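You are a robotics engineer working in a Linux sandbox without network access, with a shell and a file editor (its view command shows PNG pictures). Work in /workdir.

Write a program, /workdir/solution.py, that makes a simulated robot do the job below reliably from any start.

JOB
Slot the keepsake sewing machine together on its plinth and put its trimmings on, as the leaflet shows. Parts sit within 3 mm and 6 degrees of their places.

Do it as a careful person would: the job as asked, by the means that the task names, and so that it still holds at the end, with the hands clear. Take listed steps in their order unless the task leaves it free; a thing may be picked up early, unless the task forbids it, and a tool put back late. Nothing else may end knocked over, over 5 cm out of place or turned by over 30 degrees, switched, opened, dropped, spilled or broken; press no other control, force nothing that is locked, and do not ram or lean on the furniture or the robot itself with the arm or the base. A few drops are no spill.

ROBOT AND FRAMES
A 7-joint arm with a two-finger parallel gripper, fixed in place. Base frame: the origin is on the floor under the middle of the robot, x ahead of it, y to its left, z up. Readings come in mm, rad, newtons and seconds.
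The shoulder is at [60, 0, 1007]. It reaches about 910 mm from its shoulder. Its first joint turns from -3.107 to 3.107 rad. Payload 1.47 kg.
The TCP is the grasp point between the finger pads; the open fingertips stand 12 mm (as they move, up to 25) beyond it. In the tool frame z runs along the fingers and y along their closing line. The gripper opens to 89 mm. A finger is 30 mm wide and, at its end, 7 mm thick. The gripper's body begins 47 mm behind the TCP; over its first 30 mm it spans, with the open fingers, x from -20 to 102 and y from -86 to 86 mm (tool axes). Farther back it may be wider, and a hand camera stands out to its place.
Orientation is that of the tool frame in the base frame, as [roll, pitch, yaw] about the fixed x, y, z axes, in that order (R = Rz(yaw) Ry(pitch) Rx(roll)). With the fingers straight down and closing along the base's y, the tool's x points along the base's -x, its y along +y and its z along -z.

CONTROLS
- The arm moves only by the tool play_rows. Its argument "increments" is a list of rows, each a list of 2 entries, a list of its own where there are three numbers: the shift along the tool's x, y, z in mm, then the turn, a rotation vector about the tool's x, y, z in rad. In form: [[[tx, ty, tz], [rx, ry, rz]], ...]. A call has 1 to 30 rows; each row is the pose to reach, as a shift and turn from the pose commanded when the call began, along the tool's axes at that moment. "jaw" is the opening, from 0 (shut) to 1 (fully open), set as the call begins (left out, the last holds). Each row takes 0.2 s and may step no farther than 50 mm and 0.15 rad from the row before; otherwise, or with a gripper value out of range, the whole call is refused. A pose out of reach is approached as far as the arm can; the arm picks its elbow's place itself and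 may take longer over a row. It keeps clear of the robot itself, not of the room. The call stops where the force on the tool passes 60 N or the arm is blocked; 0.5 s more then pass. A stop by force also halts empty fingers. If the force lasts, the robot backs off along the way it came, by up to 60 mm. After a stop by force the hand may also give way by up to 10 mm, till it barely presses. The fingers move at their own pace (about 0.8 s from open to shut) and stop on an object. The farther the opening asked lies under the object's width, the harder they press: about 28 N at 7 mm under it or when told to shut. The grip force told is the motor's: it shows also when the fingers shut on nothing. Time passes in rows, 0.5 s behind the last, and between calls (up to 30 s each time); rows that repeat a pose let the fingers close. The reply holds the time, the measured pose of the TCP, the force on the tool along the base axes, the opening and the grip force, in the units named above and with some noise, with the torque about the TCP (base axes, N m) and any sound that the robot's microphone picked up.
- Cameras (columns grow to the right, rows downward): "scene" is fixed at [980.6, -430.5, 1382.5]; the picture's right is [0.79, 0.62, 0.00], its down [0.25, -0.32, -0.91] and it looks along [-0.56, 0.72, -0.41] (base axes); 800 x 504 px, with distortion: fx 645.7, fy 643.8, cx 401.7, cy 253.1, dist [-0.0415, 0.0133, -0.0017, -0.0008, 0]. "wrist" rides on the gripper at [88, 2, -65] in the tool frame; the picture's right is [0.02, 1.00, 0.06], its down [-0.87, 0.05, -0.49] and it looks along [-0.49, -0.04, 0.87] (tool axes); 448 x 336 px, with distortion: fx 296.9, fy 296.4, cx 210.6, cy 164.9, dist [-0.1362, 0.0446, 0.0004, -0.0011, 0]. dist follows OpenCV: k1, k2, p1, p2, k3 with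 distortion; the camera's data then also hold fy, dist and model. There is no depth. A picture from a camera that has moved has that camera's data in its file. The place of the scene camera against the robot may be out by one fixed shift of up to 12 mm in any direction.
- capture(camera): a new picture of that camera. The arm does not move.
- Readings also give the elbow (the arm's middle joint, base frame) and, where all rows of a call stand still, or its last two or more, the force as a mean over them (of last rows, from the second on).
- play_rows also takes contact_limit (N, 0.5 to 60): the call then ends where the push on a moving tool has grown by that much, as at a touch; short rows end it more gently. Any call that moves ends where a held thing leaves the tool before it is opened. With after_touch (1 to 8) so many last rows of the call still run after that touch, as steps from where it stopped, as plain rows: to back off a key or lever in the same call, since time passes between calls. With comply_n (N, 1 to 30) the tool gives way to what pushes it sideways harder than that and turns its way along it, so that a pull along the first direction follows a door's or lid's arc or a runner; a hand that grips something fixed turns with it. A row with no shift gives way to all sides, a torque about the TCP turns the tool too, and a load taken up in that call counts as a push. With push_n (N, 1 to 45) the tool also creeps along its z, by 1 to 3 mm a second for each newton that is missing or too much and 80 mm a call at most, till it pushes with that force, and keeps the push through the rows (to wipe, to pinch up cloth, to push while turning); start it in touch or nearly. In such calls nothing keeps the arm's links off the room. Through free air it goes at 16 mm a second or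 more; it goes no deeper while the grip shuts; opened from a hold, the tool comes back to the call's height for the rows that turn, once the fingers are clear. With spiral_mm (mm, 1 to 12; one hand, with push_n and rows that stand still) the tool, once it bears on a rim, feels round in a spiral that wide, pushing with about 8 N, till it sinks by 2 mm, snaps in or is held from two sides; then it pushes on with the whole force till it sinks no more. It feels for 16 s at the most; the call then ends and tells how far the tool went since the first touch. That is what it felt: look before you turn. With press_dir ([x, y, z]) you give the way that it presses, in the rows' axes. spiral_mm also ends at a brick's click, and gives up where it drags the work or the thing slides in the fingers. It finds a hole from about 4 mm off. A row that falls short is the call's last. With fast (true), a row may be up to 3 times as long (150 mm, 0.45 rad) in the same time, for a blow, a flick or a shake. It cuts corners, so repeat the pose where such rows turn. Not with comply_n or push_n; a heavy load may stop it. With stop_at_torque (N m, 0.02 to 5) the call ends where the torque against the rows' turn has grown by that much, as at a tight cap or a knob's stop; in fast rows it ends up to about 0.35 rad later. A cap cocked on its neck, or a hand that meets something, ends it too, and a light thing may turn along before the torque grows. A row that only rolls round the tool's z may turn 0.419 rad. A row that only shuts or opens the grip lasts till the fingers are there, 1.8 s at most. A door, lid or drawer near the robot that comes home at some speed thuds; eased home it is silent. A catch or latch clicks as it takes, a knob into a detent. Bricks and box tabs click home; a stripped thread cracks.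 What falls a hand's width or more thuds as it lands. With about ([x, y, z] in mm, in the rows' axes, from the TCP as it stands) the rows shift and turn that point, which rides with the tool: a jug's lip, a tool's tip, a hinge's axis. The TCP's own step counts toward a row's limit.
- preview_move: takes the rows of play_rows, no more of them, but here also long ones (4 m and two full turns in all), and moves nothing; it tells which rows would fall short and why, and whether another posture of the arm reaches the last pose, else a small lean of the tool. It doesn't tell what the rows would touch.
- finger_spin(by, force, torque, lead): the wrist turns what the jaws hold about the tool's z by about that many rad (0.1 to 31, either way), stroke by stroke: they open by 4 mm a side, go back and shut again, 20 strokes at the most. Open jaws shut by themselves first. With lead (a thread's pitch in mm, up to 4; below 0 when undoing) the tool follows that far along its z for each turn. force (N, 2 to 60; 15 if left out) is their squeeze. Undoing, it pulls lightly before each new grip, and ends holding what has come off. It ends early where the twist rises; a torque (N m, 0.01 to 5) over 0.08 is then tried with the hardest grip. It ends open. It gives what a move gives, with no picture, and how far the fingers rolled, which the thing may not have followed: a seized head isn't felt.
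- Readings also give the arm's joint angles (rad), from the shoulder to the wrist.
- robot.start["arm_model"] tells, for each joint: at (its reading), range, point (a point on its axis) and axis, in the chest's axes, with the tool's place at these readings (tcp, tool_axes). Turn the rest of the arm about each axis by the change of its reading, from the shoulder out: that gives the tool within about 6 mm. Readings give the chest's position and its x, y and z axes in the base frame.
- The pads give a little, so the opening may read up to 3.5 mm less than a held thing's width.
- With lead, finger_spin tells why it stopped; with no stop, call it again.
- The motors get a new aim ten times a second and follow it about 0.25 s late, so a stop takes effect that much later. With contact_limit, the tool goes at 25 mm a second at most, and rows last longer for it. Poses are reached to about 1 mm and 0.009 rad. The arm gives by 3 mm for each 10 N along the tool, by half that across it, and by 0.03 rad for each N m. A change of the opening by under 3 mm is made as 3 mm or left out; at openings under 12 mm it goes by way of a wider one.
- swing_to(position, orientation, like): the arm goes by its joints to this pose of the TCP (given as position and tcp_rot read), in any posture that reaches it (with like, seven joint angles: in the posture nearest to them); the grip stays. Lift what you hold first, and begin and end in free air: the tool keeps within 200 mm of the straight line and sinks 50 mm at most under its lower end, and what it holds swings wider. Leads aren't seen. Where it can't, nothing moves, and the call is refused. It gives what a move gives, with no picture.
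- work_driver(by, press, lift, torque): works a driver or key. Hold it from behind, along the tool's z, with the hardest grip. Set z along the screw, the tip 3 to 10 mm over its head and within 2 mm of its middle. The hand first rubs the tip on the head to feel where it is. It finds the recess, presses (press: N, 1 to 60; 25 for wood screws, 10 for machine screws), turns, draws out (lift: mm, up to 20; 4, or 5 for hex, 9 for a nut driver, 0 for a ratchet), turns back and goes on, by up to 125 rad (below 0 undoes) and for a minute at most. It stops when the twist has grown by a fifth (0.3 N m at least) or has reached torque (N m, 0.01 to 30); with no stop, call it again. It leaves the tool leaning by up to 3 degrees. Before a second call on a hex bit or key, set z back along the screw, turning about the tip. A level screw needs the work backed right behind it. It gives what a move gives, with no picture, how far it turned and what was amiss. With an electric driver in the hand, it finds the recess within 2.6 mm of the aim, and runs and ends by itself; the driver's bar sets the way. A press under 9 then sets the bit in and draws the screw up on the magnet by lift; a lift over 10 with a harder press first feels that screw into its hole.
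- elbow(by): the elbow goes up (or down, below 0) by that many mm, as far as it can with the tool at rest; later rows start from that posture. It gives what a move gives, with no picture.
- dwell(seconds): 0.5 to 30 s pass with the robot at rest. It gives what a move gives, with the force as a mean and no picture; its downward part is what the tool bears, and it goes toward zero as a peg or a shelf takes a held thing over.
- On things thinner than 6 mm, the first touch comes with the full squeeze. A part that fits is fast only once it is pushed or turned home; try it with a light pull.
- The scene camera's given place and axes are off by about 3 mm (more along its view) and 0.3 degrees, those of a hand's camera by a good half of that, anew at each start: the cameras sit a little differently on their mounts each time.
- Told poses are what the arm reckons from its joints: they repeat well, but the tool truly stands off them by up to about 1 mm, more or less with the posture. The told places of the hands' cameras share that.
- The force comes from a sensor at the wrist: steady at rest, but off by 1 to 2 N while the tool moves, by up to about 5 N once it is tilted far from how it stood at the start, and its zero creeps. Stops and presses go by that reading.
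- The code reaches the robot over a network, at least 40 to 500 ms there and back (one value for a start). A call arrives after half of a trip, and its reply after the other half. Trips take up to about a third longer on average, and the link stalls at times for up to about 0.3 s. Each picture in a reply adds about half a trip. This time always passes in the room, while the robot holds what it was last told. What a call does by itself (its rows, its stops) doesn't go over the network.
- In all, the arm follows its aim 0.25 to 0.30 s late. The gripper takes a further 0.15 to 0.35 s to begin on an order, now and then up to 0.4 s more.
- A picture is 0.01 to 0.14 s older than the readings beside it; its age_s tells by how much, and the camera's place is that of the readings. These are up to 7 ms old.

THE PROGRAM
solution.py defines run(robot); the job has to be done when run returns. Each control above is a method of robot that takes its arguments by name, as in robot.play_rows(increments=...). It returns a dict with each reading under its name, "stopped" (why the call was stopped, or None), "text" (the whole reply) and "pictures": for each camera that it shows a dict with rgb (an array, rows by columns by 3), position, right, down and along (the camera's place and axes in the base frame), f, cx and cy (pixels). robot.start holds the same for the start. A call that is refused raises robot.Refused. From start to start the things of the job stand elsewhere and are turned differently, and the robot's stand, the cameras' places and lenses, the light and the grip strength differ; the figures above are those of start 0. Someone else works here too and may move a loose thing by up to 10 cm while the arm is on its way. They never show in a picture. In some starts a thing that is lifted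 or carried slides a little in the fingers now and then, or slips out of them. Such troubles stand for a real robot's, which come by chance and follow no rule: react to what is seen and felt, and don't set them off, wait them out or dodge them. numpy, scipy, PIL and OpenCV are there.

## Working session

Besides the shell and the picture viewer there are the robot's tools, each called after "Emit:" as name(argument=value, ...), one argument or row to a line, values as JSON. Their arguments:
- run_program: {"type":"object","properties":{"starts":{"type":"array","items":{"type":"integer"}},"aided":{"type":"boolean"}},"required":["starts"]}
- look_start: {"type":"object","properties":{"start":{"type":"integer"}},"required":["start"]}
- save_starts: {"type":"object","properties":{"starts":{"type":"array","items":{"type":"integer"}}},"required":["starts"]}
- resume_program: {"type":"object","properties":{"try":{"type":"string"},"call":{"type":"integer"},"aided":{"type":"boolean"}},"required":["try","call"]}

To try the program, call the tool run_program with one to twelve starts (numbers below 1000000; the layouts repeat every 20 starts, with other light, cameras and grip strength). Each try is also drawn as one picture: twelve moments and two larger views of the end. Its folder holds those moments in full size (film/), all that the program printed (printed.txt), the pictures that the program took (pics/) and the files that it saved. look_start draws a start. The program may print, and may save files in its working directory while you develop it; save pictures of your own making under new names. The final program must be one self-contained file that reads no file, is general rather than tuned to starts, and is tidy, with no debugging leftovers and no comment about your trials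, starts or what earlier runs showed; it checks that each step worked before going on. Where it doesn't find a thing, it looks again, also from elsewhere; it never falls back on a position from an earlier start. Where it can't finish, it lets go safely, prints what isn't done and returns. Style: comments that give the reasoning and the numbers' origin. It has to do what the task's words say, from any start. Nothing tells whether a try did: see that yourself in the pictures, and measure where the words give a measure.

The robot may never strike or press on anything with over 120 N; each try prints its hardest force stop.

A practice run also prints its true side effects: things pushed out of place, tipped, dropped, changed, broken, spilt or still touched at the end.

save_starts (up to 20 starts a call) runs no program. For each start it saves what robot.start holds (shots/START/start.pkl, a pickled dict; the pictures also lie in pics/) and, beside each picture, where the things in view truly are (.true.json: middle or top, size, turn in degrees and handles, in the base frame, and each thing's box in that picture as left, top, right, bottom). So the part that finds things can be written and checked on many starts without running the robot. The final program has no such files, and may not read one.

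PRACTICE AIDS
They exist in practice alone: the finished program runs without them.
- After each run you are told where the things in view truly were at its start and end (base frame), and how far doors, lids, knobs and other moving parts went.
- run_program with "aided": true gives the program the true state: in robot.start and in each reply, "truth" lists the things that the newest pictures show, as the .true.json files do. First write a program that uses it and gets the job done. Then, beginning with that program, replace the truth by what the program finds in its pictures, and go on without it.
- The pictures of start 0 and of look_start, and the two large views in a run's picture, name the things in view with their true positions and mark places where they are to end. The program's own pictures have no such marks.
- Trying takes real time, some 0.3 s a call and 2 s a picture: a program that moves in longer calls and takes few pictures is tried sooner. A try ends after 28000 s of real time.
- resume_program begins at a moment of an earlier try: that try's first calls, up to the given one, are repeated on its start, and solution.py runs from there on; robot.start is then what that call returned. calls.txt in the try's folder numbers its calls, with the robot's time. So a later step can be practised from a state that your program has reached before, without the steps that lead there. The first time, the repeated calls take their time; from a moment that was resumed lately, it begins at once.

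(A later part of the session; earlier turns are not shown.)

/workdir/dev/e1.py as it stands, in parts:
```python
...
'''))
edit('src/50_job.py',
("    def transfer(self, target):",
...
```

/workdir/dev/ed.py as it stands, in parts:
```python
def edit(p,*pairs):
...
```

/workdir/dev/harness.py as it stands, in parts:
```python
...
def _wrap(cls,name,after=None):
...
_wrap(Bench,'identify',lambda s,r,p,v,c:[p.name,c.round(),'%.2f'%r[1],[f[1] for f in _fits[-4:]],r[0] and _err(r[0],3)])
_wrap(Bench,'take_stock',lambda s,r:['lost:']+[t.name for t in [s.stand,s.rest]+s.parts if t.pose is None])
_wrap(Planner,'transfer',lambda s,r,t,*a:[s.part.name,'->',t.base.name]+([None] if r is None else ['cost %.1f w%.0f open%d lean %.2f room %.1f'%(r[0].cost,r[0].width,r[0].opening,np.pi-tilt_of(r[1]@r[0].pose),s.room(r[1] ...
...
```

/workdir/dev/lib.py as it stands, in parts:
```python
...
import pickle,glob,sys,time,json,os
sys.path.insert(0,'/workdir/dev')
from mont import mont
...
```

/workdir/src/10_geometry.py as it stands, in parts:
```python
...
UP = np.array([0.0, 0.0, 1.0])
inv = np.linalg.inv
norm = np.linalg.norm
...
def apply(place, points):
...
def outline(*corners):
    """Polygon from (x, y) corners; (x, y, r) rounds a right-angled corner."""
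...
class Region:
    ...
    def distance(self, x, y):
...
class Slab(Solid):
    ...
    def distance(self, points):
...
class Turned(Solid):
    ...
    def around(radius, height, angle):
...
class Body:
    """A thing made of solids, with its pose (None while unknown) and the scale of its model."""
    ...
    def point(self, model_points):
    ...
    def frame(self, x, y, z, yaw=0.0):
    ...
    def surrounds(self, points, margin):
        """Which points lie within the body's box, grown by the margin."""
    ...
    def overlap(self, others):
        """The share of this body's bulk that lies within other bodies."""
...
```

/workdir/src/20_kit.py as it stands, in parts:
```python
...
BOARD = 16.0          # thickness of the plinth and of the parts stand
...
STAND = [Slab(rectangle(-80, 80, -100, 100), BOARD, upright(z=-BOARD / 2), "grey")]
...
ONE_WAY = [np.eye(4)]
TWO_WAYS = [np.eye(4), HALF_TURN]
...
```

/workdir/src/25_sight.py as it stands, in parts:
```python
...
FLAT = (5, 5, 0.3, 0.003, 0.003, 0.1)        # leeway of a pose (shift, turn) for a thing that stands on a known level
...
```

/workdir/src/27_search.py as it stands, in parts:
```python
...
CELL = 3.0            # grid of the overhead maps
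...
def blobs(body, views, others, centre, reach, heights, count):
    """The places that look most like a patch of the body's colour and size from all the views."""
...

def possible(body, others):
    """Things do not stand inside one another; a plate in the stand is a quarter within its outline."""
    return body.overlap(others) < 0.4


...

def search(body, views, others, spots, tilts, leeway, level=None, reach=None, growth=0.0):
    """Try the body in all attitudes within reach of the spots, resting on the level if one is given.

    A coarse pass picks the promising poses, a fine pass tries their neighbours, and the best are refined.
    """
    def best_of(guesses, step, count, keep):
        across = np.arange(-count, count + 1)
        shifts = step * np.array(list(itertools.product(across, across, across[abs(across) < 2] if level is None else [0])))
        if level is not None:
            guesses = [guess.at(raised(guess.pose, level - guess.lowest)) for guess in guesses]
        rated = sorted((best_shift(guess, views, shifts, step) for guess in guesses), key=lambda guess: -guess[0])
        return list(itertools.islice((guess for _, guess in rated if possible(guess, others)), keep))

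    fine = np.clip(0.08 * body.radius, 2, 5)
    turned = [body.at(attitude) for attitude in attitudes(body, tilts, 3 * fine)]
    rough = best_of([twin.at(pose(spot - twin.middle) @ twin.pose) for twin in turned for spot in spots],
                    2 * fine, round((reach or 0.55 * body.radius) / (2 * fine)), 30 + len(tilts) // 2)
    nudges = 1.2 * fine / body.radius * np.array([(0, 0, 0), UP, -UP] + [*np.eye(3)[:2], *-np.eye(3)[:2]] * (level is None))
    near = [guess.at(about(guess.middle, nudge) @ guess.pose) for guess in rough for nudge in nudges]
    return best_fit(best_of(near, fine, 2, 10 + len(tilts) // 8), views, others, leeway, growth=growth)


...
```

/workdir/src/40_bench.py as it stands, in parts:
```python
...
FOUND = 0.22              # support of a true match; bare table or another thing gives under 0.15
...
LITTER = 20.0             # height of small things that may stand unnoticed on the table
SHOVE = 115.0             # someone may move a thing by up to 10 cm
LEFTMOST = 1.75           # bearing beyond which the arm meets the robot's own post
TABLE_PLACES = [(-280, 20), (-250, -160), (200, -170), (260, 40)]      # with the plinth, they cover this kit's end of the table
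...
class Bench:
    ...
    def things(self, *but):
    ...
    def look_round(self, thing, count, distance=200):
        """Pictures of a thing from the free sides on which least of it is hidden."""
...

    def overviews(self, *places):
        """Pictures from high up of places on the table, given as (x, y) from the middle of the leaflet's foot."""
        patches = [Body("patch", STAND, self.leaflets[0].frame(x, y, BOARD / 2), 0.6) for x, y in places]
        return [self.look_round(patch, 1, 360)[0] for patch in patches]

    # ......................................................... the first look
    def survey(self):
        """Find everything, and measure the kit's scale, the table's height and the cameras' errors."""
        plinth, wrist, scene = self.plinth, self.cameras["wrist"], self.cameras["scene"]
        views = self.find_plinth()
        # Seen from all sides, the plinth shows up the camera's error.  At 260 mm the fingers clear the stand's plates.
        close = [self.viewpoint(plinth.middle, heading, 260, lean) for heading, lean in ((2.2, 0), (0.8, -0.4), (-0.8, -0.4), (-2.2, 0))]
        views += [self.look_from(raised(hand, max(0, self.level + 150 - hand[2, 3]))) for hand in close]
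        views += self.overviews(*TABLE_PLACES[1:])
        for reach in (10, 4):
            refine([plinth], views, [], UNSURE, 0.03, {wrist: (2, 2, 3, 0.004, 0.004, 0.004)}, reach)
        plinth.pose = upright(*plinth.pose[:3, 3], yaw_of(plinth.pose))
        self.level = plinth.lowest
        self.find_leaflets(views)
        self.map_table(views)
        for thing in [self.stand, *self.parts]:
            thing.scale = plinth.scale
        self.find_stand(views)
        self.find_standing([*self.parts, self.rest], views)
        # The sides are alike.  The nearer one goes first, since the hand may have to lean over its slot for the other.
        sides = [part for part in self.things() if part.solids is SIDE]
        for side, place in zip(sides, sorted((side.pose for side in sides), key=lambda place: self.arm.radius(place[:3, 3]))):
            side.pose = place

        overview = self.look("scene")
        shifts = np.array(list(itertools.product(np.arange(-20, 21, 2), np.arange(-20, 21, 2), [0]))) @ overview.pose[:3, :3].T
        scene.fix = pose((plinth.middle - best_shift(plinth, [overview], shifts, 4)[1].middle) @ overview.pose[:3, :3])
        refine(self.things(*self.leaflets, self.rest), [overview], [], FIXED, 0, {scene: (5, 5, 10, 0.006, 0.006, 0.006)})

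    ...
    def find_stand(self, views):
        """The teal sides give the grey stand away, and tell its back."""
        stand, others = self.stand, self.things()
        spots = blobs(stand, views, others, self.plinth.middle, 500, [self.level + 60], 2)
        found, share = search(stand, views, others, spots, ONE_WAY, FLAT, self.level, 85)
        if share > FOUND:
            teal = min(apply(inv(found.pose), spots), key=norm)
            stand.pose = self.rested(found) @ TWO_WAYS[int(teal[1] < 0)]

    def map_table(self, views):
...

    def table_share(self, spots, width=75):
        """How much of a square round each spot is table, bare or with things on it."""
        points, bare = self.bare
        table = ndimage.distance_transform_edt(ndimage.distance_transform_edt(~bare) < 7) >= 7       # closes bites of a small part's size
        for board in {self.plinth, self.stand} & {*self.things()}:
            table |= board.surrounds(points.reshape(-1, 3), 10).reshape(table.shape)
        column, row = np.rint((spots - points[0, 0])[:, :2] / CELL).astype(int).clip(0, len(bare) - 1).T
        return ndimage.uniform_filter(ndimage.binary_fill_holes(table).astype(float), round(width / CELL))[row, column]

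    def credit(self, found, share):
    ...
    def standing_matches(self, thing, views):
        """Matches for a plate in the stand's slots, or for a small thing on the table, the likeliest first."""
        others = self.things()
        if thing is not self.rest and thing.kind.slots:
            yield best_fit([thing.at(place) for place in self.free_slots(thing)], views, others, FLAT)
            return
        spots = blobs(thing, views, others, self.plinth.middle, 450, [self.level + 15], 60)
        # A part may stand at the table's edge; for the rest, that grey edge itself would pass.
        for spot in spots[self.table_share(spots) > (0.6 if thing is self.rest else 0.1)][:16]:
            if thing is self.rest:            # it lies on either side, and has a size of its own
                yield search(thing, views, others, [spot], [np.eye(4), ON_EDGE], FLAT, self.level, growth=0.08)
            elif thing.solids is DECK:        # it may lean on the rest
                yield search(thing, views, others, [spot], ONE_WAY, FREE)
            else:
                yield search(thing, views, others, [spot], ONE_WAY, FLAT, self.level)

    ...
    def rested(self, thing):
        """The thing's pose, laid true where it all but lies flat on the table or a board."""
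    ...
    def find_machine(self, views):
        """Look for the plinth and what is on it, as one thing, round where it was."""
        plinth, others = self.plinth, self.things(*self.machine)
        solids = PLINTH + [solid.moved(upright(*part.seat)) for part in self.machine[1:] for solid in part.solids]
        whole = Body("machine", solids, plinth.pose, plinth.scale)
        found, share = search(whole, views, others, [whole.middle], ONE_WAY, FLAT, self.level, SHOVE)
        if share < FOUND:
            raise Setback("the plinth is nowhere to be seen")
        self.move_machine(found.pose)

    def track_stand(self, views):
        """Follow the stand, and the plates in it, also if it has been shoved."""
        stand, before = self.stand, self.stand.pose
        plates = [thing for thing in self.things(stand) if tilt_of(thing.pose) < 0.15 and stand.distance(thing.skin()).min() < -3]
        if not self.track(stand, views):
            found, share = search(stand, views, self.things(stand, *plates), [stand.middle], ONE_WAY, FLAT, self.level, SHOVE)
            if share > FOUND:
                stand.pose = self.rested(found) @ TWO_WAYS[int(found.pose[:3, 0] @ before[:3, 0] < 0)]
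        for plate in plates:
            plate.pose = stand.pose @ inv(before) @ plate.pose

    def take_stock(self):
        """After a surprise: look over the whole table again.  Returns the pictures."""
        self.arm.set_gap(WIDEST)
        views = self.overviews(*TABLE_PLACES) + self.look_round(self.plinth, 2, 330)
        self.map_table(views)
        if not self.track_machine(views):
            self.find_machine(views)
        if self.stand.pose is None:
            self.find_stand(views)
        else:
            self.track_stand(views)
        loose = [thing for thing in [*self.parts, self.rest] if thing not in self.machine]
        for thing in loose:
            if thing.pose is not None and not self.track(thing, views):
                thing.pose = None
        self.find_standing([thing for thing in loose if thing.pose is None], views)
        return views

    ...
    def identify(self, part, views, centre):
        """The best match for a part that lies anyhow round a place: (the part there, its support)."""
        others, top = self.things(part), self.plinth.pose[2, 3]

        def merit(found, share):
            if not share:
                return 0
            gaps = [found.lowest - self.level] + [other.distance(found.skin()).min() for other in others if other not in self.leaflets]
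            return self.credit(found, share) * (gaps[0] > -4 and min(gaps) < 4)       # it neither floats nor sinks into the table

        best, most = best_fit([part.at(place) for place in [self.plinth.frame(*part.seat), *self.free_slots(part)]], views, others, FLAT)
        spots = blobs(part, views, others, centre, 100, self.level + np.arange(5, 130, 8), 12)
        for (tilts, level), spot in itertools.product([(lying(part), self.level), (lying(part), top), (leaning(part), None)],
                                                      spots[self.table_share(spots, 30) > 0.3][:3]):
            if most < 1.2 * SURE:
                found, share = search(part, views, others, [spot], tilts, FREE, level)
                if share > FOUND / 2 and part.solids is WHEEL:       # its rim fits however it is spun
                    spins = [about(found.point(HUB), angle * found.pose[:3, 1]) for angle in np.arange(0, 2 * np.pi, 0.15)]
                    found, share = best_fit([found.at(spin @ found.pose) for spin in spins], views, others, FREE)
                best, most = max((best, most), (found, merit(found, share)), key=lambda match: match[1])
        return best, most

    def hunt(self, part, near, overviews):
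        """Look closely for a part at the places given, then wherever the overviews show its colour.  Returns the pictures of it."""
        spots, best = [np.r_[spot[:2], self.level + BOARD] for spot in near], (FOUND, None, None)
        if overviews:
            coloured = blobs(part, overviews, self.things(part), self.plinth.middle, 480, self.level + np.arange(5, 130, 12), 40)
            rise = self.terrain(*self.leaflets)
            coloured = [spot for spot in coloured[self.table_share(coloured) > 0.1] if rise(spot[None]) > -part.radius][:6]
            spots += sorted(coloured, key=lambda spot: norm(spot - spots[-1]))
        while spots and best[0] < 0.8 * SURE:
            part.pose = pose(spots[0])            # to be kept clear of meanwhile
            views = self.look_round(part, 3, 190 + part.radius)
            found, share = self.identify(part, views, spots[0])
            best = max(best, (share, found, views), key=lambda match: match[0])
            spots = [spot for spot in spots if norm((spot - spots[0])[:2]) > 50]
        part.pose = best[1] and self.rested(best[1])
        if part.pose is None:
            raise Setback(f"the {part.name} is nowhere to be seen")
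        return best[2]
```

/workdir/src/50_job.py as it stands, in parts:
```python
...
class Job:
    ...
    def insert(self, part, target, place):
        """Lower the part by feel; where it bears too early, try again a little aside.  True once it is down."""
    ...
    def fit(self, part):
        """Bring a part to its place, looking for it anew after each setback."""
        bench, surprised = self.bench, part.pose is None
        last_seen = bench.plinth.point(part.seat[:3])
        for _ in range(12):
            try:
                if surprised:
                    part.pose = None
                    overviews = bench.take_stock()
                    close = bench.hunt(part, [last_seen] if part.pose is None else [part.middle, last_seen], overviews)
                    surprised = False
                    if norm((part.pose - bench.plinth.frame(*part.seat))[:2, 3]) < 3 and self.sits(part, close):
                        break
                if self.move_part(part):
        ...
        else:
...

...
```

View /workdir/pics/m.png

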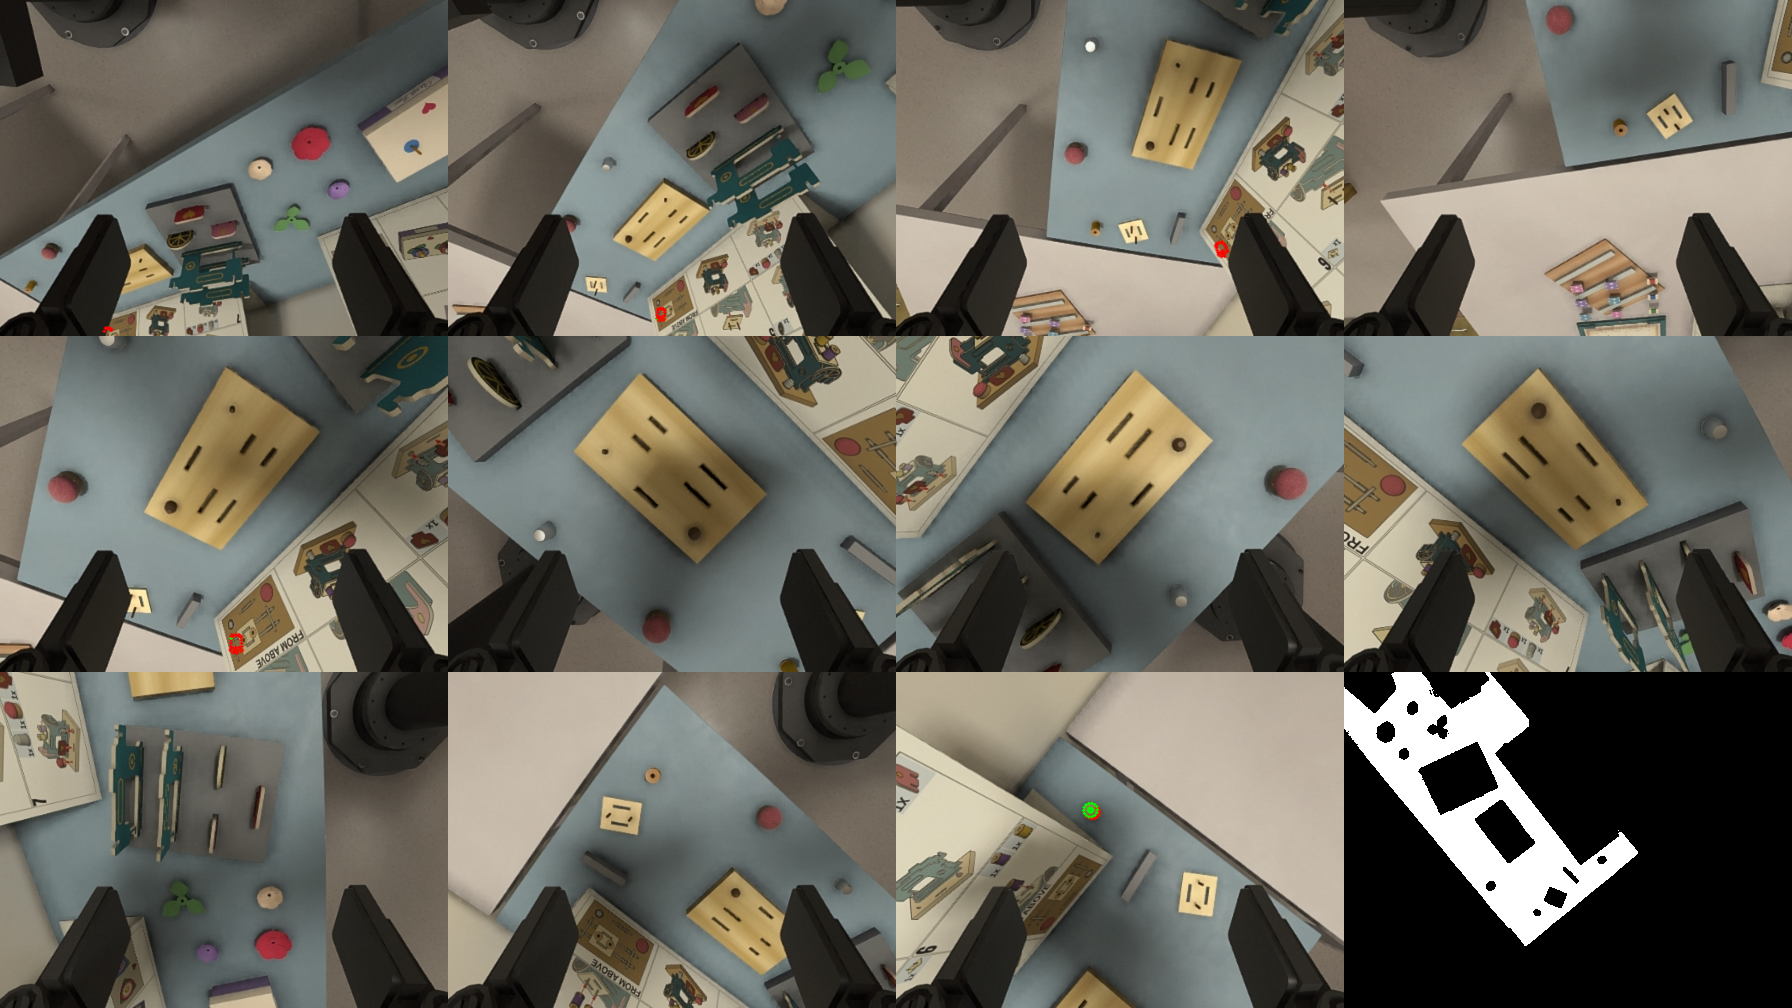

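```bash
cd /workdir && grep -n "^==\|sits" runs/025_start106/dbg.txt | head -30 | cut -c1-200; grep -B8 "== head plate" runs/025_start106/dbg.txt | cut -c1-200; echo; for k in side "head plate" "hand wheel" "spool deck" yellow purple thimble pincushion "heart"; do echo -n "$k: "; for r in runs/018_* runs/020_* runs/017_* runs/015_*; do awk -v k="== $k" '/^==/{on=index($0,k)==1} on&&/sits True/{printf "%s ",$5; on=0}' $r/dbg.txt; done | tr ' ' '\n' | sort -n | awk '{a[NR]=$1} END{print NR, a[1],a[2],a[3],a[4],a[5],"median",a[int(NR/2)]}'; done
```

```text
17:== side t=53 real=65 [ 0.5  0.7 -0.3  1.   0.2  1.4  2.3]
38:  [e19 p29] sits True 0.41 [ 0.1  0.2  0.4  0.2 -0.4  0. ] err[ 0.1 -0.6 -1.4] t0/0
39:== side t=212 real=252 [ 0.6  0.9  0.4  1.1  0.   1.2 -1.4]
157:  [e125 p177] sits True 0.46 [ 0.1  0.2  0.5  0.3 -0.3  0.1] err[-0.   0.4 -1.6] t0/0
158:== head plate t=2300 real=4837 [ 0.8  0.6  0.3  1.9  1.8 -0.4 -1.6]
183:  [e147 p200] sits True 0.64 [ 0.5  1.1  0.3 -2.   1.9 -0. ] err[-0.5 -1.4 -1.2] t0/3
184:== hand wheel t=2490 real=4980 [ 0.8  0.9  0.3  0.9 -0.2  1.3 -1.2]
280:  [e231 p272] sits False 0.04 [ -7.   -8.3   6.7   1.8  -2.7 176.3] err[-61.5  -2.9  82.5] t0/90
282:  [e233 p274] sits False 0.05 [ -5.2  -7.5   3.6  -0.9  -1.5 176.9] err[-61.5  -2.9  82.5] t0/90
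362:  [e298 p326] sits False 0.66 [ 3.1  1.4 -0.6 -1.7  4.2 -0.1] err[-3.8 -0.5  0.6] t0/5
364:  [e300 p328] sits False 0.6 [ 3.2  0.3 -0.4 -1.9  2.  -0.2] err[-3.8 -0.5  0.6] t0/5
388:  [e321 p345] sits True 0.53 [ 1.   0.7  0.4 -0.8  1.6  0.1] err[-1.9 -1.1 -0.6] t1/5
389:== spool deck t=3644 real=6161 [ 0.7  0.8  0.1  1.  -0.1  1.4  0.2]
399:  [e330 p353] sits False 0.59 [ 0.7  0.2 -0.8 -5.2  7.2  0.5] err[-2.2 -1.8 -0.1] t1/10
401:  [e332 p355] sits False 0.65 [ 0.8  0.4 -0.  -4.7  6.8  0.7] err[-2.2 -1.8 -0.1] t1/10
414:  [e344 p364] sits False 0.58 [  0.    0.    0.   25.5  18.8 177.1] err[-0.  -0.8 -0.9] t10/10
424:  [e353 p372] sits False 0.59 [ 0.5  0.2 -1.  -5.2  7.2  0.7] err[-1.9 -0.7 -0.1] t1/10
426:  [e355 p374] sits False 0.66 [ 0.4  0.3 -0.3 -4.8  6.9  0.8] err[-1.9 -0.7 -0.1] t1/10
439:  [e367 p383] sits False 0.56 [  0.    0.    0.   25.8  18.9 177.1] err[-0.1  0.4 -0.9] t10/10
449:  [e376 p391] sits False 0.55 [ 0.2 -0.3 -0.8 -4.8  6.7  0.1] err[-1.5 -0.9 -0.2] t1/10
451:  [e378 p393] sits False 0.63 [-0.3 -0.4 -0.5 -4.9  6.6  0. ] err[-1.5 -0.9 -0.2] t1/10
464:  [e390 p402] sits False 0.57 [  0.    0.    0.   25.4  18.3 177.2] err[-0.1 -0.3 -1. ] t10/10
474:  [e399 p410] sits False 0.59 [ 0.4 -0.3 -0.9 -5.3  7.3  0.2] err[-2.4 -0.9  0. ] t1/10
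476:  [e401 p412] sits False 0.66 [ 0.2 -0.1 -0.5 -4.9  6.8  0.3] err[-2.4 -0.9  0. ] t1/10
489:  [e413 p421] sits False 0.56 [  0.    0.    0.   26.1  19.6 177. ] err[-0.7 -0.3 -1.1] t11/10
499:  [e422 p429] sits False 0.54 [-0.4 -0.2 -0.8 -4.9  7.   0.1] err[-1.7 -0.8 -0.2] t1/10
501:  [e424 p431] sits False 0.67 [-0.1 -0.5 -0.  -4.8  6.7  0.1] err[-1.7 -0.8 -0.2] t1/10
514:  [e436 p440] sits False 0.57 [  0.    0.    0.   25.7  18.7 177.1] err[-0.3 -0.3 -1.1] t10/10
524:  [e445 p448] sits False 0.54 [-0.2  0.1 -0.6 -4.8  6.8  0.1] err[-1.6 -1.1 -0.5] t1/10
526:  [e447 p450] sits False 0.68 [-0.3 -0.2  0.  -4.9  6.8  0.1] err[-1.6 -1.1 -0.5] t1/10
  [e119 p171] pick gap 33.2 (22s)
  [e121 p173] check_hold SLID [0.09, 0.3] [0.1 0.  3.  6.2] err[ 0.2  1.  -1.6] t6/7
  [e122 p173] track_machine True 0.28 [-0.1  0.9  0.   0.3] err[-0.5  0.5 -1.3] t0/0
  [e123 p175] check_hold  [0.28, 0.29] [-0.2 -0.  -0.3 -0. ] err[-0.2  0.2 -2.3] t0/2
  [e124 p175] track_machine True 0.23 [ 0.1 -0.1 -0.2  0. ] err[-0.4  0.4 -1.6] t0/0
     press 0.4 (0.3, [2, 0, 0])
  [e126 p177] track_machine True 0.3 [-1.4  0.1 -0.2  0.4] err[-0.7  0.5 -1.8] t0/0
  [e125 p177] sits True 0.46 [ 0.1  0.2  0.5  0.3 -0.3  0.1] err[-0.   0.4 -1.6] t0/0
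== head plate t=2300 real=4837 [ 0.8  0.6  0.3  1.9  1.8 -0.4 -1.6]

side: 70 0.25 0.25 0.26 0.27 0.27 median 0.37
head plate: 33 0.42 0.43 0.43 0.45 0.46 median 0.52
hand wheel: 33 0.29 0.31 0.34 0.36 0.36 median 0.43
spool deck: 33 0.4 0.44 0.46 0.48 0.5 median 0.58
yellow: 32 0.35 0.37 0.39 0.4 0.4 median 0.47
purple: 32 0.36 0.39 0.39 0.4 0.4 median 0.45
thimble: 29 0.27 0.28 0.29 0.32 0.33 median 0.39
pincushion: 27 0.35 0.36 0.37 0.38 0.4 median 0.45
heart: 26 0.44 0.47 0.55 0.59 0.6 median 0.62
```

```bash
cd /workdir && sed -n 128,150p runs/025_start106/dbg.txt | grep -v " track .* True" | cut -c1-200; sed -n 150,331p src/10_geometry.py
```

```text
  [e101 p148] take_stock lost: side head plate hand wheel heart sign (19s)
  [e111 p151] identify side [479. 557. 762.] 0.19 [0.07, 0.12, 0.4, 0.19] err[ 10.  -16.2  21.3] t177/0 (96s)
  [e112 p154] identify side [393. 670. 811.] 0.19 [0.19, 0.38, 0.18, 0.18] err[-19.2  11.2  -2.5] t7/0 (123s)
     ! elbow ['out of reach, approached as far as the arm can: row 1'] None z=955
  [e113 p157] identify side [618. 424. 751.] 0.24 [0.24, 0.05, 0.19, 0.16] err[-2.3 -2.7  2.5] t4/0 (75s)
  [e114 p160] identify side [333. 742. 751.] 0.15 [0.2, 0.17, 0.11, 0.13] err[13.  -2.8 -5.5] t5/0 (99s)
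  [e115 p163] identify side [240. 799. 751.] 0.15 [0.21, 0.08, 0.45, 0.19] err[-32.1  21.3  -3.8] t5/0 (70s)
  [e116 p166] identify side [204. 871. 823.] 0.11 [0.09, 0.08, 0.16, 0.07] err[-14.8  35.2  -4.2] t5/0 (94s)
     ! swing_to [] None z=1059
     ! elbow ['out of reach, approached as far as the arm can: row 1'] None z=960
  [e117 p169] identify side [  6. 778. 751.] 0.01 [0.12, 0.11, 0.05, 0.12] err[-327.3  -41.4   -8.7] t2/0 (101s)
  [e110 p169] hunt side err[-2.3 -2.7  2.5] t4/0 (794s)
  [e118 p169] transfer side -> plinth cost 8.0 w33 open43 lean 0.82 room 4.0
     ! elbow ['out of reach, approached as far as the arm can: row 1'] None z=858
     feel 5 short 1.4 [0.4, -0.4, -1.0]
  [e119 p171] pick gap 33.2 (22s)
    def __init__(self, place, low, high):
        self.place, self.low, self.high = place, np.array(low, float), np.array(high, float)
        self.corners = np.array(list(itertools.product(*zip(low, high))))

    def moved(self, motion):
        twin = copy.copy(self)
        twin.place = motion @ self.place
        return twin

    def hides(self, points, eye, margin):
        """Which sight lines pass through the solid, grown by the margin."""
        lines = 0.85 * (eye - points) + 1e-9       # they end short of the camera's own housing
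        cuts = np.array([self.low - margin - points, self.high + margin - points]) / lines
        enter, leave = np.maximum(cuts.min(axis=0).max(axis=1), 0), np.minimum(cuts.max(axis=0).min(axis=1), 1)
        hidden = enter < leave
        if hidden.any():
            shares = np.linspace(enter[hidden], leave[hidden], 14)[1:-1, :, None]
            hidden[hidden] = self.distance(points[hidden] + shares * lines[hidden]).min(axis=0) < margin
        return hidden


class Slab(Solid):
    """An anticlockwise outline of some thickness, with holes and painted marks."""

    def __init__(self, polygon, thickness, place, face=None, rim=None, holes=(), marks=()):
        self.polygon, self.half = polygon, thickness / 2
        super().__init__(place, (*polygon.min(axis=0), -self.half), (*polygon.max(axis=0), self.half))
        self.face, self.rim = face, rim or face
        self.marks = [(hole, "dark", face) for hole in holes] + list(marks)
        self.region = Region(polygon, holes)

    def distance(self, points):
        flat = self.region.distance(points[..., 0], points[..., 1])
        deep = np.abs(points[..., 2]) - self.half
        return np.where((flat > 0) & (deep > 0), np.hypot(flat, deep), np.maximum(flat, deep))

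    @lru_cache(maxsize=None)
    def rings(self, spacing):
        return [walk(ring, spacing) for ring in [self.polygon] + [mark[0] for mark in self.marks]]

    def edges(self, eye, spacing):
        near = np.sign(eye[2]) or 1.0

        def on_face(points, along, side):
            return np.insert(points, 2, side * self.half, axis=1), np.insert(near * along, 2, 0, axis=1)

        (points, along), *marks = self.rings(spacing)
        # The two edges of a rim that looks narrower than the spacing blur into one.
        outward = np.sum((eye[:2] - points) * along[:, ::-1] * (1, -1), axis=1)
        rim_seen = outward / np.hypot(outward, eye[2]) > min(0.65 * spacing / self.half, 0.9)
        yield *on_face(points[~rim_seen], along[~rim_seen], near), self.face, None
        yield *on_face(points[rim_seen], -along[rim_seen], near), self.rim, self.face if abs(eye[2]) > 2 * self.half else None
        yield *on_face(points[rim_seen], along[rim_seen], -near), self.rim, None
        # Where the rim turns away from the eye, an edge runs across it.
        sides = np.roll(self.polygon, -1, axis=0) - self.polygon
        facing = (np.sum((eye[:2] - self.polygon) * sides[:, ::-1] * (1, -1), axis=1) > 0).astype(int)
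        change = np.roll(facing, 1) - facing
        for level in (-0.5, 0, 0.5):
            yield np.insert(self.polygon[change != 0], 2, level * self.half, axis=1), np.outer(change[change != 0], UP), self.rim, None
        if abs(eye[2]) > 0.3 * norm(eye):       # marks blur away at a grazing view
            for ring, (_, inner, outer) in zip(marks, self.marks):
                yield *on_face(*ring, near), inner, outer

    @lru_cache(maxsize=None)
    def skin(self, spacing):
        """Points all over the surface."""
        rim = np.vstack([walk(self.polygon, spacing)[0], self.polygon])
        levels = np.linspace(-self.half, self.half, int(2 * self.half / spacing) + 2)
        axes = [np.arange(a + spacing / 2, b, spacing) for a, b in zip(self.low[:2], self.high[:2])]
        face = np.array(list(itertools.product(*axes)))
        face = face[self.region.distance(*face.T) < 0]
        return np.vstack([np.insert(rim, 2, z, axis=1) for z in levels] + [np.insert(face, 2, z, axis=1) for z in levels[[0, -1]]])


class Turned(Solid):
    """A solid of revolution; its profile runs from the foot to the top as (radius, height, colour onward)."""

    def __init__(self, profile, x=0.0, y=0.0):
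        self.profile = np.array([row[:2] for row in profile], float)
        self.colours = [row[2] for row in profile[:-1]]
        radius, heights = self.profile[:, 0].max(), self.profile[:, 1]
        super().__init__(upright(x, y), (-radius, -radius, heights.min()), (radius, radius, heights.max()))
        self.region = Region(np.vstack([self.profile, self.profile[::-1] * (-1, 1)]))

    def distance(self, points):
        return self.region.distance(np.hypot(points[..., 0], points[..., 1]), points[..., 2])

    @staticmethod
    def around(radius, height, angle):
        return np.stack(np.broadcast_arrays(radius * np.cos(angle), radius * np.sin(angle), height), axis=-1)

    def edges(self, eye, spacing):
        reach, heading = np.hypot(*eye[:2]) + 1e-9, np.arctan2(eye[1], eye[0])
        steps = np.diff(self.profile, axis=0)
        normals = unit(steps)[:, ::-1] * (1, -1)
        offsets = normals[:, 1] * eye[2] - np.sum(normals * self.profile[:-1], axis=1)
        for i, colour in enumerate(self.colours):
            # A band faces the eye where normal_r * reach * cos(angle - heading) + offset > 0.
            if abs(offsets[i]) < abs(normals[i, 0]) * reach and norm(steps[i]) > spacing / 2:
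                shares = np.arange(spacing / 2, norm(steps[i]), spacing) / norm(steps[i])
                radii, heights = (self.profile[i] + shares[:, None] * steps[i]).T
                for way in (1, -1):
                    angle = np.full(len(shares), heading + way * np.arccos(-offsets[i] / (normals[i, 0] * reach)))
                    yield self.around(radii, heights, angle), way * self.around(*unit(steps[i]), angle), colour, None
            if i:
                angle = np.linspace(0, 2 * np.pi, max(8, int(2 * np.pi * self.profile[i, 0] / spacing)), endpoint=False)
                points, along = self.around(*self.profile[i], angle), self.around(1, 0, angle + np.pi / 2)
                below, above = (normals[k, 0] * reach * np.cos(angle - heading) + offsets[k] > 0 for k in (i - 1, i))
                yield points[above & ~below], along[above & ~below], colour, None
                yield points[below & ~above], -along[below & ~above], self.colours[i - 1], None
                if colour != self.colours[i - 1] or normals[i] @ normals[i - 1] < 0.6:
                    yield points[above & below], along[above & below], colour, self.colours[i - 1]

    @lru_cache(maxsize=None)
    def skin(self, spacing):
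        radii, heights = np.vstack([walk(self.profile, spacing)[0], self.profile]).T
        return np.vstack([self.around(radii, heights, angle) for angle in np.arange(0, 2 * np.pi, spacing / self.high[0])])


class Body:
    """A thing made of solids, with its pose (None while unknown) and the scale of its model."""

    def __init__(self, name, solids, place=None, scale=1.0, colour=None):
        self.name, self.solids, self.pose, self.scale, self.colour = name, solids, place, scale, colour
        self.round = isinstance(solids[0], Turned)
        corners = np.vstack([apply(solid.place, solid.corners) for solid in solids])
        self.low, self.high = corners.min(axis=0), corners.max(axis=0)

    def at(self, place):
        twin = copy.copy(self)
        twin.pose = place
        return twin

    def point(self, model_points):
        return apply(self.pose, self.scale * np.asarray(model_points, float))

    def frame(self, x, y, z, yaw=0.0):
        return self.pose @ upright(x * self.scale, y * self.scale, z * self.scale, yaw)

    @property
    def middle(self):
        return self.point((self.low + self.high) / 2)

    @property
    def radius(self):
        return self.scale * norm(self.high - self.low) / 2

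    @property
    def lowest(self):
        return self.skin()[:, 2].min()

    def placed(self):
        """Each solid with the map from its own frame to the base frame."""
        scaled = self.pose * (self.scale, self.scale, self.scale, 1)
        return [(solid, scaled @ solid.place) for solid in self.solids]

    def skin(self, spacing=3):
        return np.vstack([apply(place, solid.skin(spacing)) for solid, place in self.placed()])

    def distance(self, points):
        return self.scale * np.min([solid.distance(apply(inv(place), points)) for solid, place in self.placed()], axis=0)

    def surrounds(self, points, margin):
        """Which points lie within the body's box, grown by the margin."""
        local = (points - self.middle) @ self.pose[:3, :3]
        return np.all(np.abs(local) < self.scale * (self.high - self.low) / 2 + margin, axis=1)

    def overlap(self, others):
        """The share of this body's bulk that lies within other bodies."""
        points = self.point(list(itertools.product(*np.linspace(self.low, self.high, 11)[1:-1].T)))
        points = points[self.distance(points) < 0]
        near = [other for other in others if norm(other.middle - self.middle) < other.radius + self.radius]
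        return np.any([other.distance(points) < 0 for other in near], axis=0).mean()

    def hides(self, points, eye, margin):
        hidden = np.zeros(len(points), bool)
        near = norm(np.cross(unit(points - eye), self.middle - eye), axis=1) < self.radius + margin
        if near.any():
            for solid, place in self.placed():
                back = inv(place)
                hidden[near] |= solid.hides(apply(back, points[near]), apply(back, eye), margin)
        return hidden
```

```bash
cd /workdir/dev && cat ed.py && cat > /tmp/e.py <<'E'
import sys; sys.path.insert(0,'/workdir/dev')
from ed import edit
edit('src/27_search.py',
('''def possible(body, others):
    """Things do not stand inside one another; a plate in the stand is a quarter within its outline."""
    return body.overlap(others) < 0.4
''','''def possible(body, others):
    """Things do not stand inside one another, nor all but in one place; a plate in the stand is a quarter within its outline."""
    return all(norm(other.middle - body.middle) > 8 for other in others) and body.overlap(others) < 0.4
'''),
('''def search(body, views, others, spots, tilts, leeway, level=None, reach=None, growth=0.0):
    """Try the body in all attitudes within reach of the spots, resting on the level if one is given.
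''','''def around(spot):
    """Spots from which a board is found up to 11 cm away; over such a distance its look changes too much for one."""
    return spot + 65 * np.array(list(itertools.product((-1, 0, 1), (-1, 0, 1), [0])))


def search(body, views, others, spots, tilts, leeway, level=None, growth=0.0):
    """Try the body in all attitudes within half its radius of the spots, resting on the level if one is given.
'''),
("round((reach or 0.55 * body.radius) / (2 * fine))","round(0.55 * body.radius / (2 * fine))"))
edit('src/40_bench.py',
("SHOVE = 115.0             # someone may move a thing by up to 10 cm\n",""),
('''        spots = blobs(stand, views, others, self.plinth.middle, 500, [self.level + 60], 2)
        found, share = search(stand, views, others, spots, ONE_WAY, FLAT, self.level, 85)
        if share > FOUND:
            teal = min(apply(inv(found.pose), spots), key=norm)
            stand.pose = self.rested(found) @ TWO_WAYS[int(teal[1] < 0)]
''','''        most = FOUND
        for teal in blobs(stand, views, others, self.plinth.middle, 500, [self.level + 60], 2):
            found, share = search(stand, views, others, around(teal), ONE_WAY, FLAT, self.level)
            if share > most:
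                stand.pose, most = self.rested(found) @ TWO_WAYS[int(apply(inv(found.pose), teal)[1] < 0)], share
'''),
("[whole.middle], ONE_WAY, FLAT, self.level, SHOVE)","around(whole.middle), ONE_WAY, FLAT, self.level)"),
("[stand.middle], ONE_WAY, FLAT, self.level, SHOVE)","around(stand.middle), ONE_WAY, FLAT, self.level)"),
('''    def table_share(self, spots, width=75):
        """How much of a square round each spot is table, bare or with things on it."""
        points, bare = self.bare
        table = ndimage.distance_transform_edt(ndimage.distance_transform_edt(~bare) < 7) >= 7       # closes bites of a small part's size
        for board in {self.plinth, self.stand} & {*self.things()}:
            table |= board.surrounds(points.reshape(-1, 3), 10).reshape(table.shape)
        column, row = np.rint((spots - points[0, 0])[:, :2] / CELL).astype(int).clip(0, len(bare) - 1).T
        return ndimage.uniform_filter(ndimage.binary_fill_holes(table).astype(float), round(width / CELL))[row, column]
''','''    def table(self):
        """Where the map has table, bare or with things on it."""
        points, bare = self.bare
        table = ndimage.distance_transform_edt(ndimage.distance_transform_edt(~bare) < 7) >= 7       # closes bites of a small part's size
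        for board in {self.plinth, self.stand} & {*self.things()}:
            table |= board.surrounds(points.reshape(-1, 3), 10).reshape(table.shape)
        return ndimage.binary_fill_holes(table)

    def table_share(self, spots, width=75):
        """How much of a square round each spot is table."""
        points, bare = self.bare
        column, row = np.rint((spots - points[0, 0])[:, :2] / CELL).astype(int).clip(0, len(bare) - 1).T
        return ndimage.uniform_filter(self.table().astype(float), round(width / CELL))[row, column]

    def strangers(self, thing):
        """Places where something unknown, no wider than the thing, covers the table; first those nearest to the plinth."""
        points, bare = self.bare
        covered = self.table() & ~bare
        for other in self.things(thing):
            covered[covered] = other.distance(points[covered]) > 8
        depth = CELL * ndimage.distance_transform_edt(covered)
        patches, count = ndimage.label(covered)
        middles = ndimage.maximum_position(depth, patches, range(1, count + 1))
        return sorted((points[cell] + 10 * UP for cell in middles if 1.5 * CELL < depth[cell] < thing.radius),
                      key=lambda spot: norm(spot - self.plinth.middle))
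'''),
('''        for spot in spots[self.table_share(spots) > (0.6 if thing is self.rest else 0.1)][:16]:
''','''        spots = spots[self.table_share(spots) > (0.6 if thing is self.rest else 0.1)][:16]
        for spot in [*spots, *self.strangers(thing)]:       # from straight above, a spool shows none of its thread
'''),
('''                                                      spots[self.table_share(spots, 30) > 0.3][:3]):''',
 '''                                                      [*spots[self.table_share(spots, 30) > 0.3], centre][:3]):'''),
('''            spots += sorted(coloured, key=lambda spot: norm(spot - spots[-1]))
''','''            spots += sorted(coloured, key=lambda spot: norm(spot - spots[-1])) + self.strangers(part)[:3]
'''),
('''    def overviews(self, *places):
        """Pictures from high up of places on the table, given as (x, y) from the middle of the leaflet's foot."""
        patches = [Body("patch", STAND, self.leaflets[0].frame(x, y, BOARD / 2), 0.6) for x, y in places]
        return [self.look_round(patch, 1, 360)[0] for patch in patches]
''','''    def overviews(self, places, count=1):
        """So many pictures from high up of each place on the table, given as (x, y) from the middle of the leaflet's foot."""
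        patches = [Body("patch", STAND, self.leaflets[0].frame(x, y, BOARD / 2), 0.6) for x, y in places]
        return [view for patch in patches for view in self.look_round(patch, count, 360)]
'''),
("self.overviews(*TABLE_PLACES[1:])","self.overviews(TABLE_PLACES[1:])"),
('''    def take_stock(self):
        """After a surprise: look over the whole table again.  Returns the pictures."""
''','''    def take_stock(self, sides):
        """After a surprise: look over the whole table again, from so many sides.  Returns the pictures."""
'''),
("self.overviews(*TABLE_PLACES) +","self.overviews(TABLE_PLACES, sides) +"),
)
edit('src/50_job.py',
('''        last_seen = bench.plinth.point(part.seat[:3])
''','''        last_seen, hunts = bench.plinth.point(part.seat[:3]), 0
'''),
('''                    part.pose = None
                    overviews = bench.take_stock()
''','''                    part.pose, hunts = None, hunts + 1
                    overviews = bench.take_stock(min(hunts, 3))
'''),
('''                    surprised = False
''','''                    surprised, hunts = False, 0
'''))
edit('dev/harness.py',("_wrap(Bench,'take_stock',lambda s,r:","_wrap(Bench,'take_stock',lambda s,r,n:"))
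E
python /tmp/e.py && grep -n "SHOVE" ../src/*
(python surv5.py 025_start106 018_start80 018_start81 018_start83 018_start84 018_start85 > o0.txt 2>&1 &  python surv5.py 025_start108 018_start86 018_start88 018_start89 018_start90 018_start96 > o1.txt 2>&1; wait; cat o0.txt o1.txt)
```

```text
def edit(p,*pairs):
    p='/workdir/'+p; s=open(p).read()
    for pr in pairs:
        if len(pr)==3: i=s.index(pr[0]); old=s[i:s.index(pr[1],i) if pr[1] else None]; new=pr[2]
        else: old,new=pr
        assert s.count(old)==1,(p,old[:60],s.count(old)); s=s.replace(old,new)
    open(p,'w').write(s)
025_start106 27s {'spoo': [0.51], 'yell': [0.57], 'purp': [0.07, 0.06, 0.1, 0.5], 'thim': [0.43], 'pinc': [0.56], 'rest': [0.48]}
   [1.9, 1.5, 1.8, 1.5, 1.6, 1.5, 1.5, 1.6, 1.6, 1.6, 1.0, 1.0, 1.5]
Traceback (most recent call last):
  File "/workdir/dev/surv5.py", line 13, in <module>
    b.survey(); T=[t for _,rep in log[:12] for t in rep['truth']]
    ~~~~~~~~^^
  File "/workdir/src/40_bench.py", line 179, in survey
    views = self.find_plinth()
  File "/workdir/src/40_bench.py", line 211, in find_plinth
    views = [self.look_from(self.viewpoint(point, heading, 400)) for point in arc_points]
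             ~~~~~~~~~~~~~~^^^^^^^^^^^^^^^^^^^^^^^^^^^^^^^^^^^^^
  File "/workdir/src/40_bench.py", line 144, in look_from
    self.travel(place)
    ~~~~~~~~~~~^^^^^^^
  File "/workdir/src/40_bench.py", line 126, in travel
    arm.swing(self.aloft(target), self.allowed(target, points))
    ~~~~~~~~~^^^^^^^^^^^^^^^^^^^^^^^^^^^^^^^^^^^^^^^^^^^^^^^^^^
  File "/workdir/src/30_arm.py", line 218, in swing
    with suppress(self.robot.Refused):
                  ^^^^^^^^^^^^^^^^^^
AttributeError: 'FakeRobot' object has no attribute 'Refused'
025_start108 32s {'spoo': [0.08, 0.59], 'yell': [0.56], 'purp': [0.08, 0.07, 0.12, 0.08, 0.05, 0.02, 0.39, 0.01, 0.07, 0.12, 0.01], 'thim': [0.09, 0.0, 0.0, 0.4], 'pinc': [0.58], 'rest': [0.51]}
   [1.1, 0.8, 1.5, 1.3, 1.1, 1.3, 1.4, 0.9, 1.0, 0.9, 1.4, 1.2, 1.6]
018_start86 25s {'spoo': [0.7], 'yell': [0.65], 'purp': [0.53], 'thim': [0.0, 0.43], 'pinc': [0.61], 'rest': [0.5]}
   [1.6, 1.5, 7.6, 1.2, 1.2, 1.1, 1.2, 1.5, 1.7, 1.7, 1.2, 1.0, 1.7]
018_start88 32s {'spoo': [0.64], 'yell': [0.58], 'purp': [0.09, 0.09, 0.1, 0.03, 0.06, 0.08, 0.08, 0.06, 0.02, 0.05, 0.06, 0.02, 0.07, 0.05, 0.4, 0.01, 0.07, 0.1, 0.02], 'thim': [0.0, 0.0, 0.41], 'pinc': [0.57], 'rest': [0.54]}
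   [1.3, 1.6, 1.7, 1.2, 1.2, 2.3, 1.9, 1.2, 1.2, 1.1, 2.3, 1.7, 1.8]
018_start89 26s {'spoo': [0.65], 'yell': [0.63], 'purp': [0.1, 0.07, 0.08, 0.04, 0.08, 0.05, 0.53], 'thim': [0.42], 'pinc': [0.54], 'rest': [0.62]}
   [1.1, 0.9, 1.4, 0.6, 0.7, 1.5, 1.7, 0.9, 0.8, 0.9, 1.4, 0.6, 0.9]
018_start90 34s {'spoo': [0.09, 0.67], 'yell': [0.56], 'purp': [0.09, 0.54], 'thim': [0.0, 0.0, 0.41], 'pinc': [0.59], 'rest': [0.7]}
   [1.3, 1.1, 1.2, 0.9, 1.2, 0.7, 0.7, 1.4, 1.4, 1.2, 0.6, 1.0, 1.2]
018_start96 32s {'spoo': [0.08, 0.54], 'yell': [0.54], 'purp': [0.46], 'thim': [0.0, 0.08, 0.0, 0.36, 0.0, 0.0, 0.16, 0.0, 0.0, 0.0, 0.0, 0.0, 0.0, 0.0, 0.0, 0.09, 0.04, 0.08, 0.08], 'pinc': [0.47], 'rest': [0.0, 0.0, 0.53]}
   [1.4, 1.3, 1.0, 1.4, 1.6, 1.1, 1.5, 1.2, 1.4, 1.1, 1.8, 0.5, 1.5]
```

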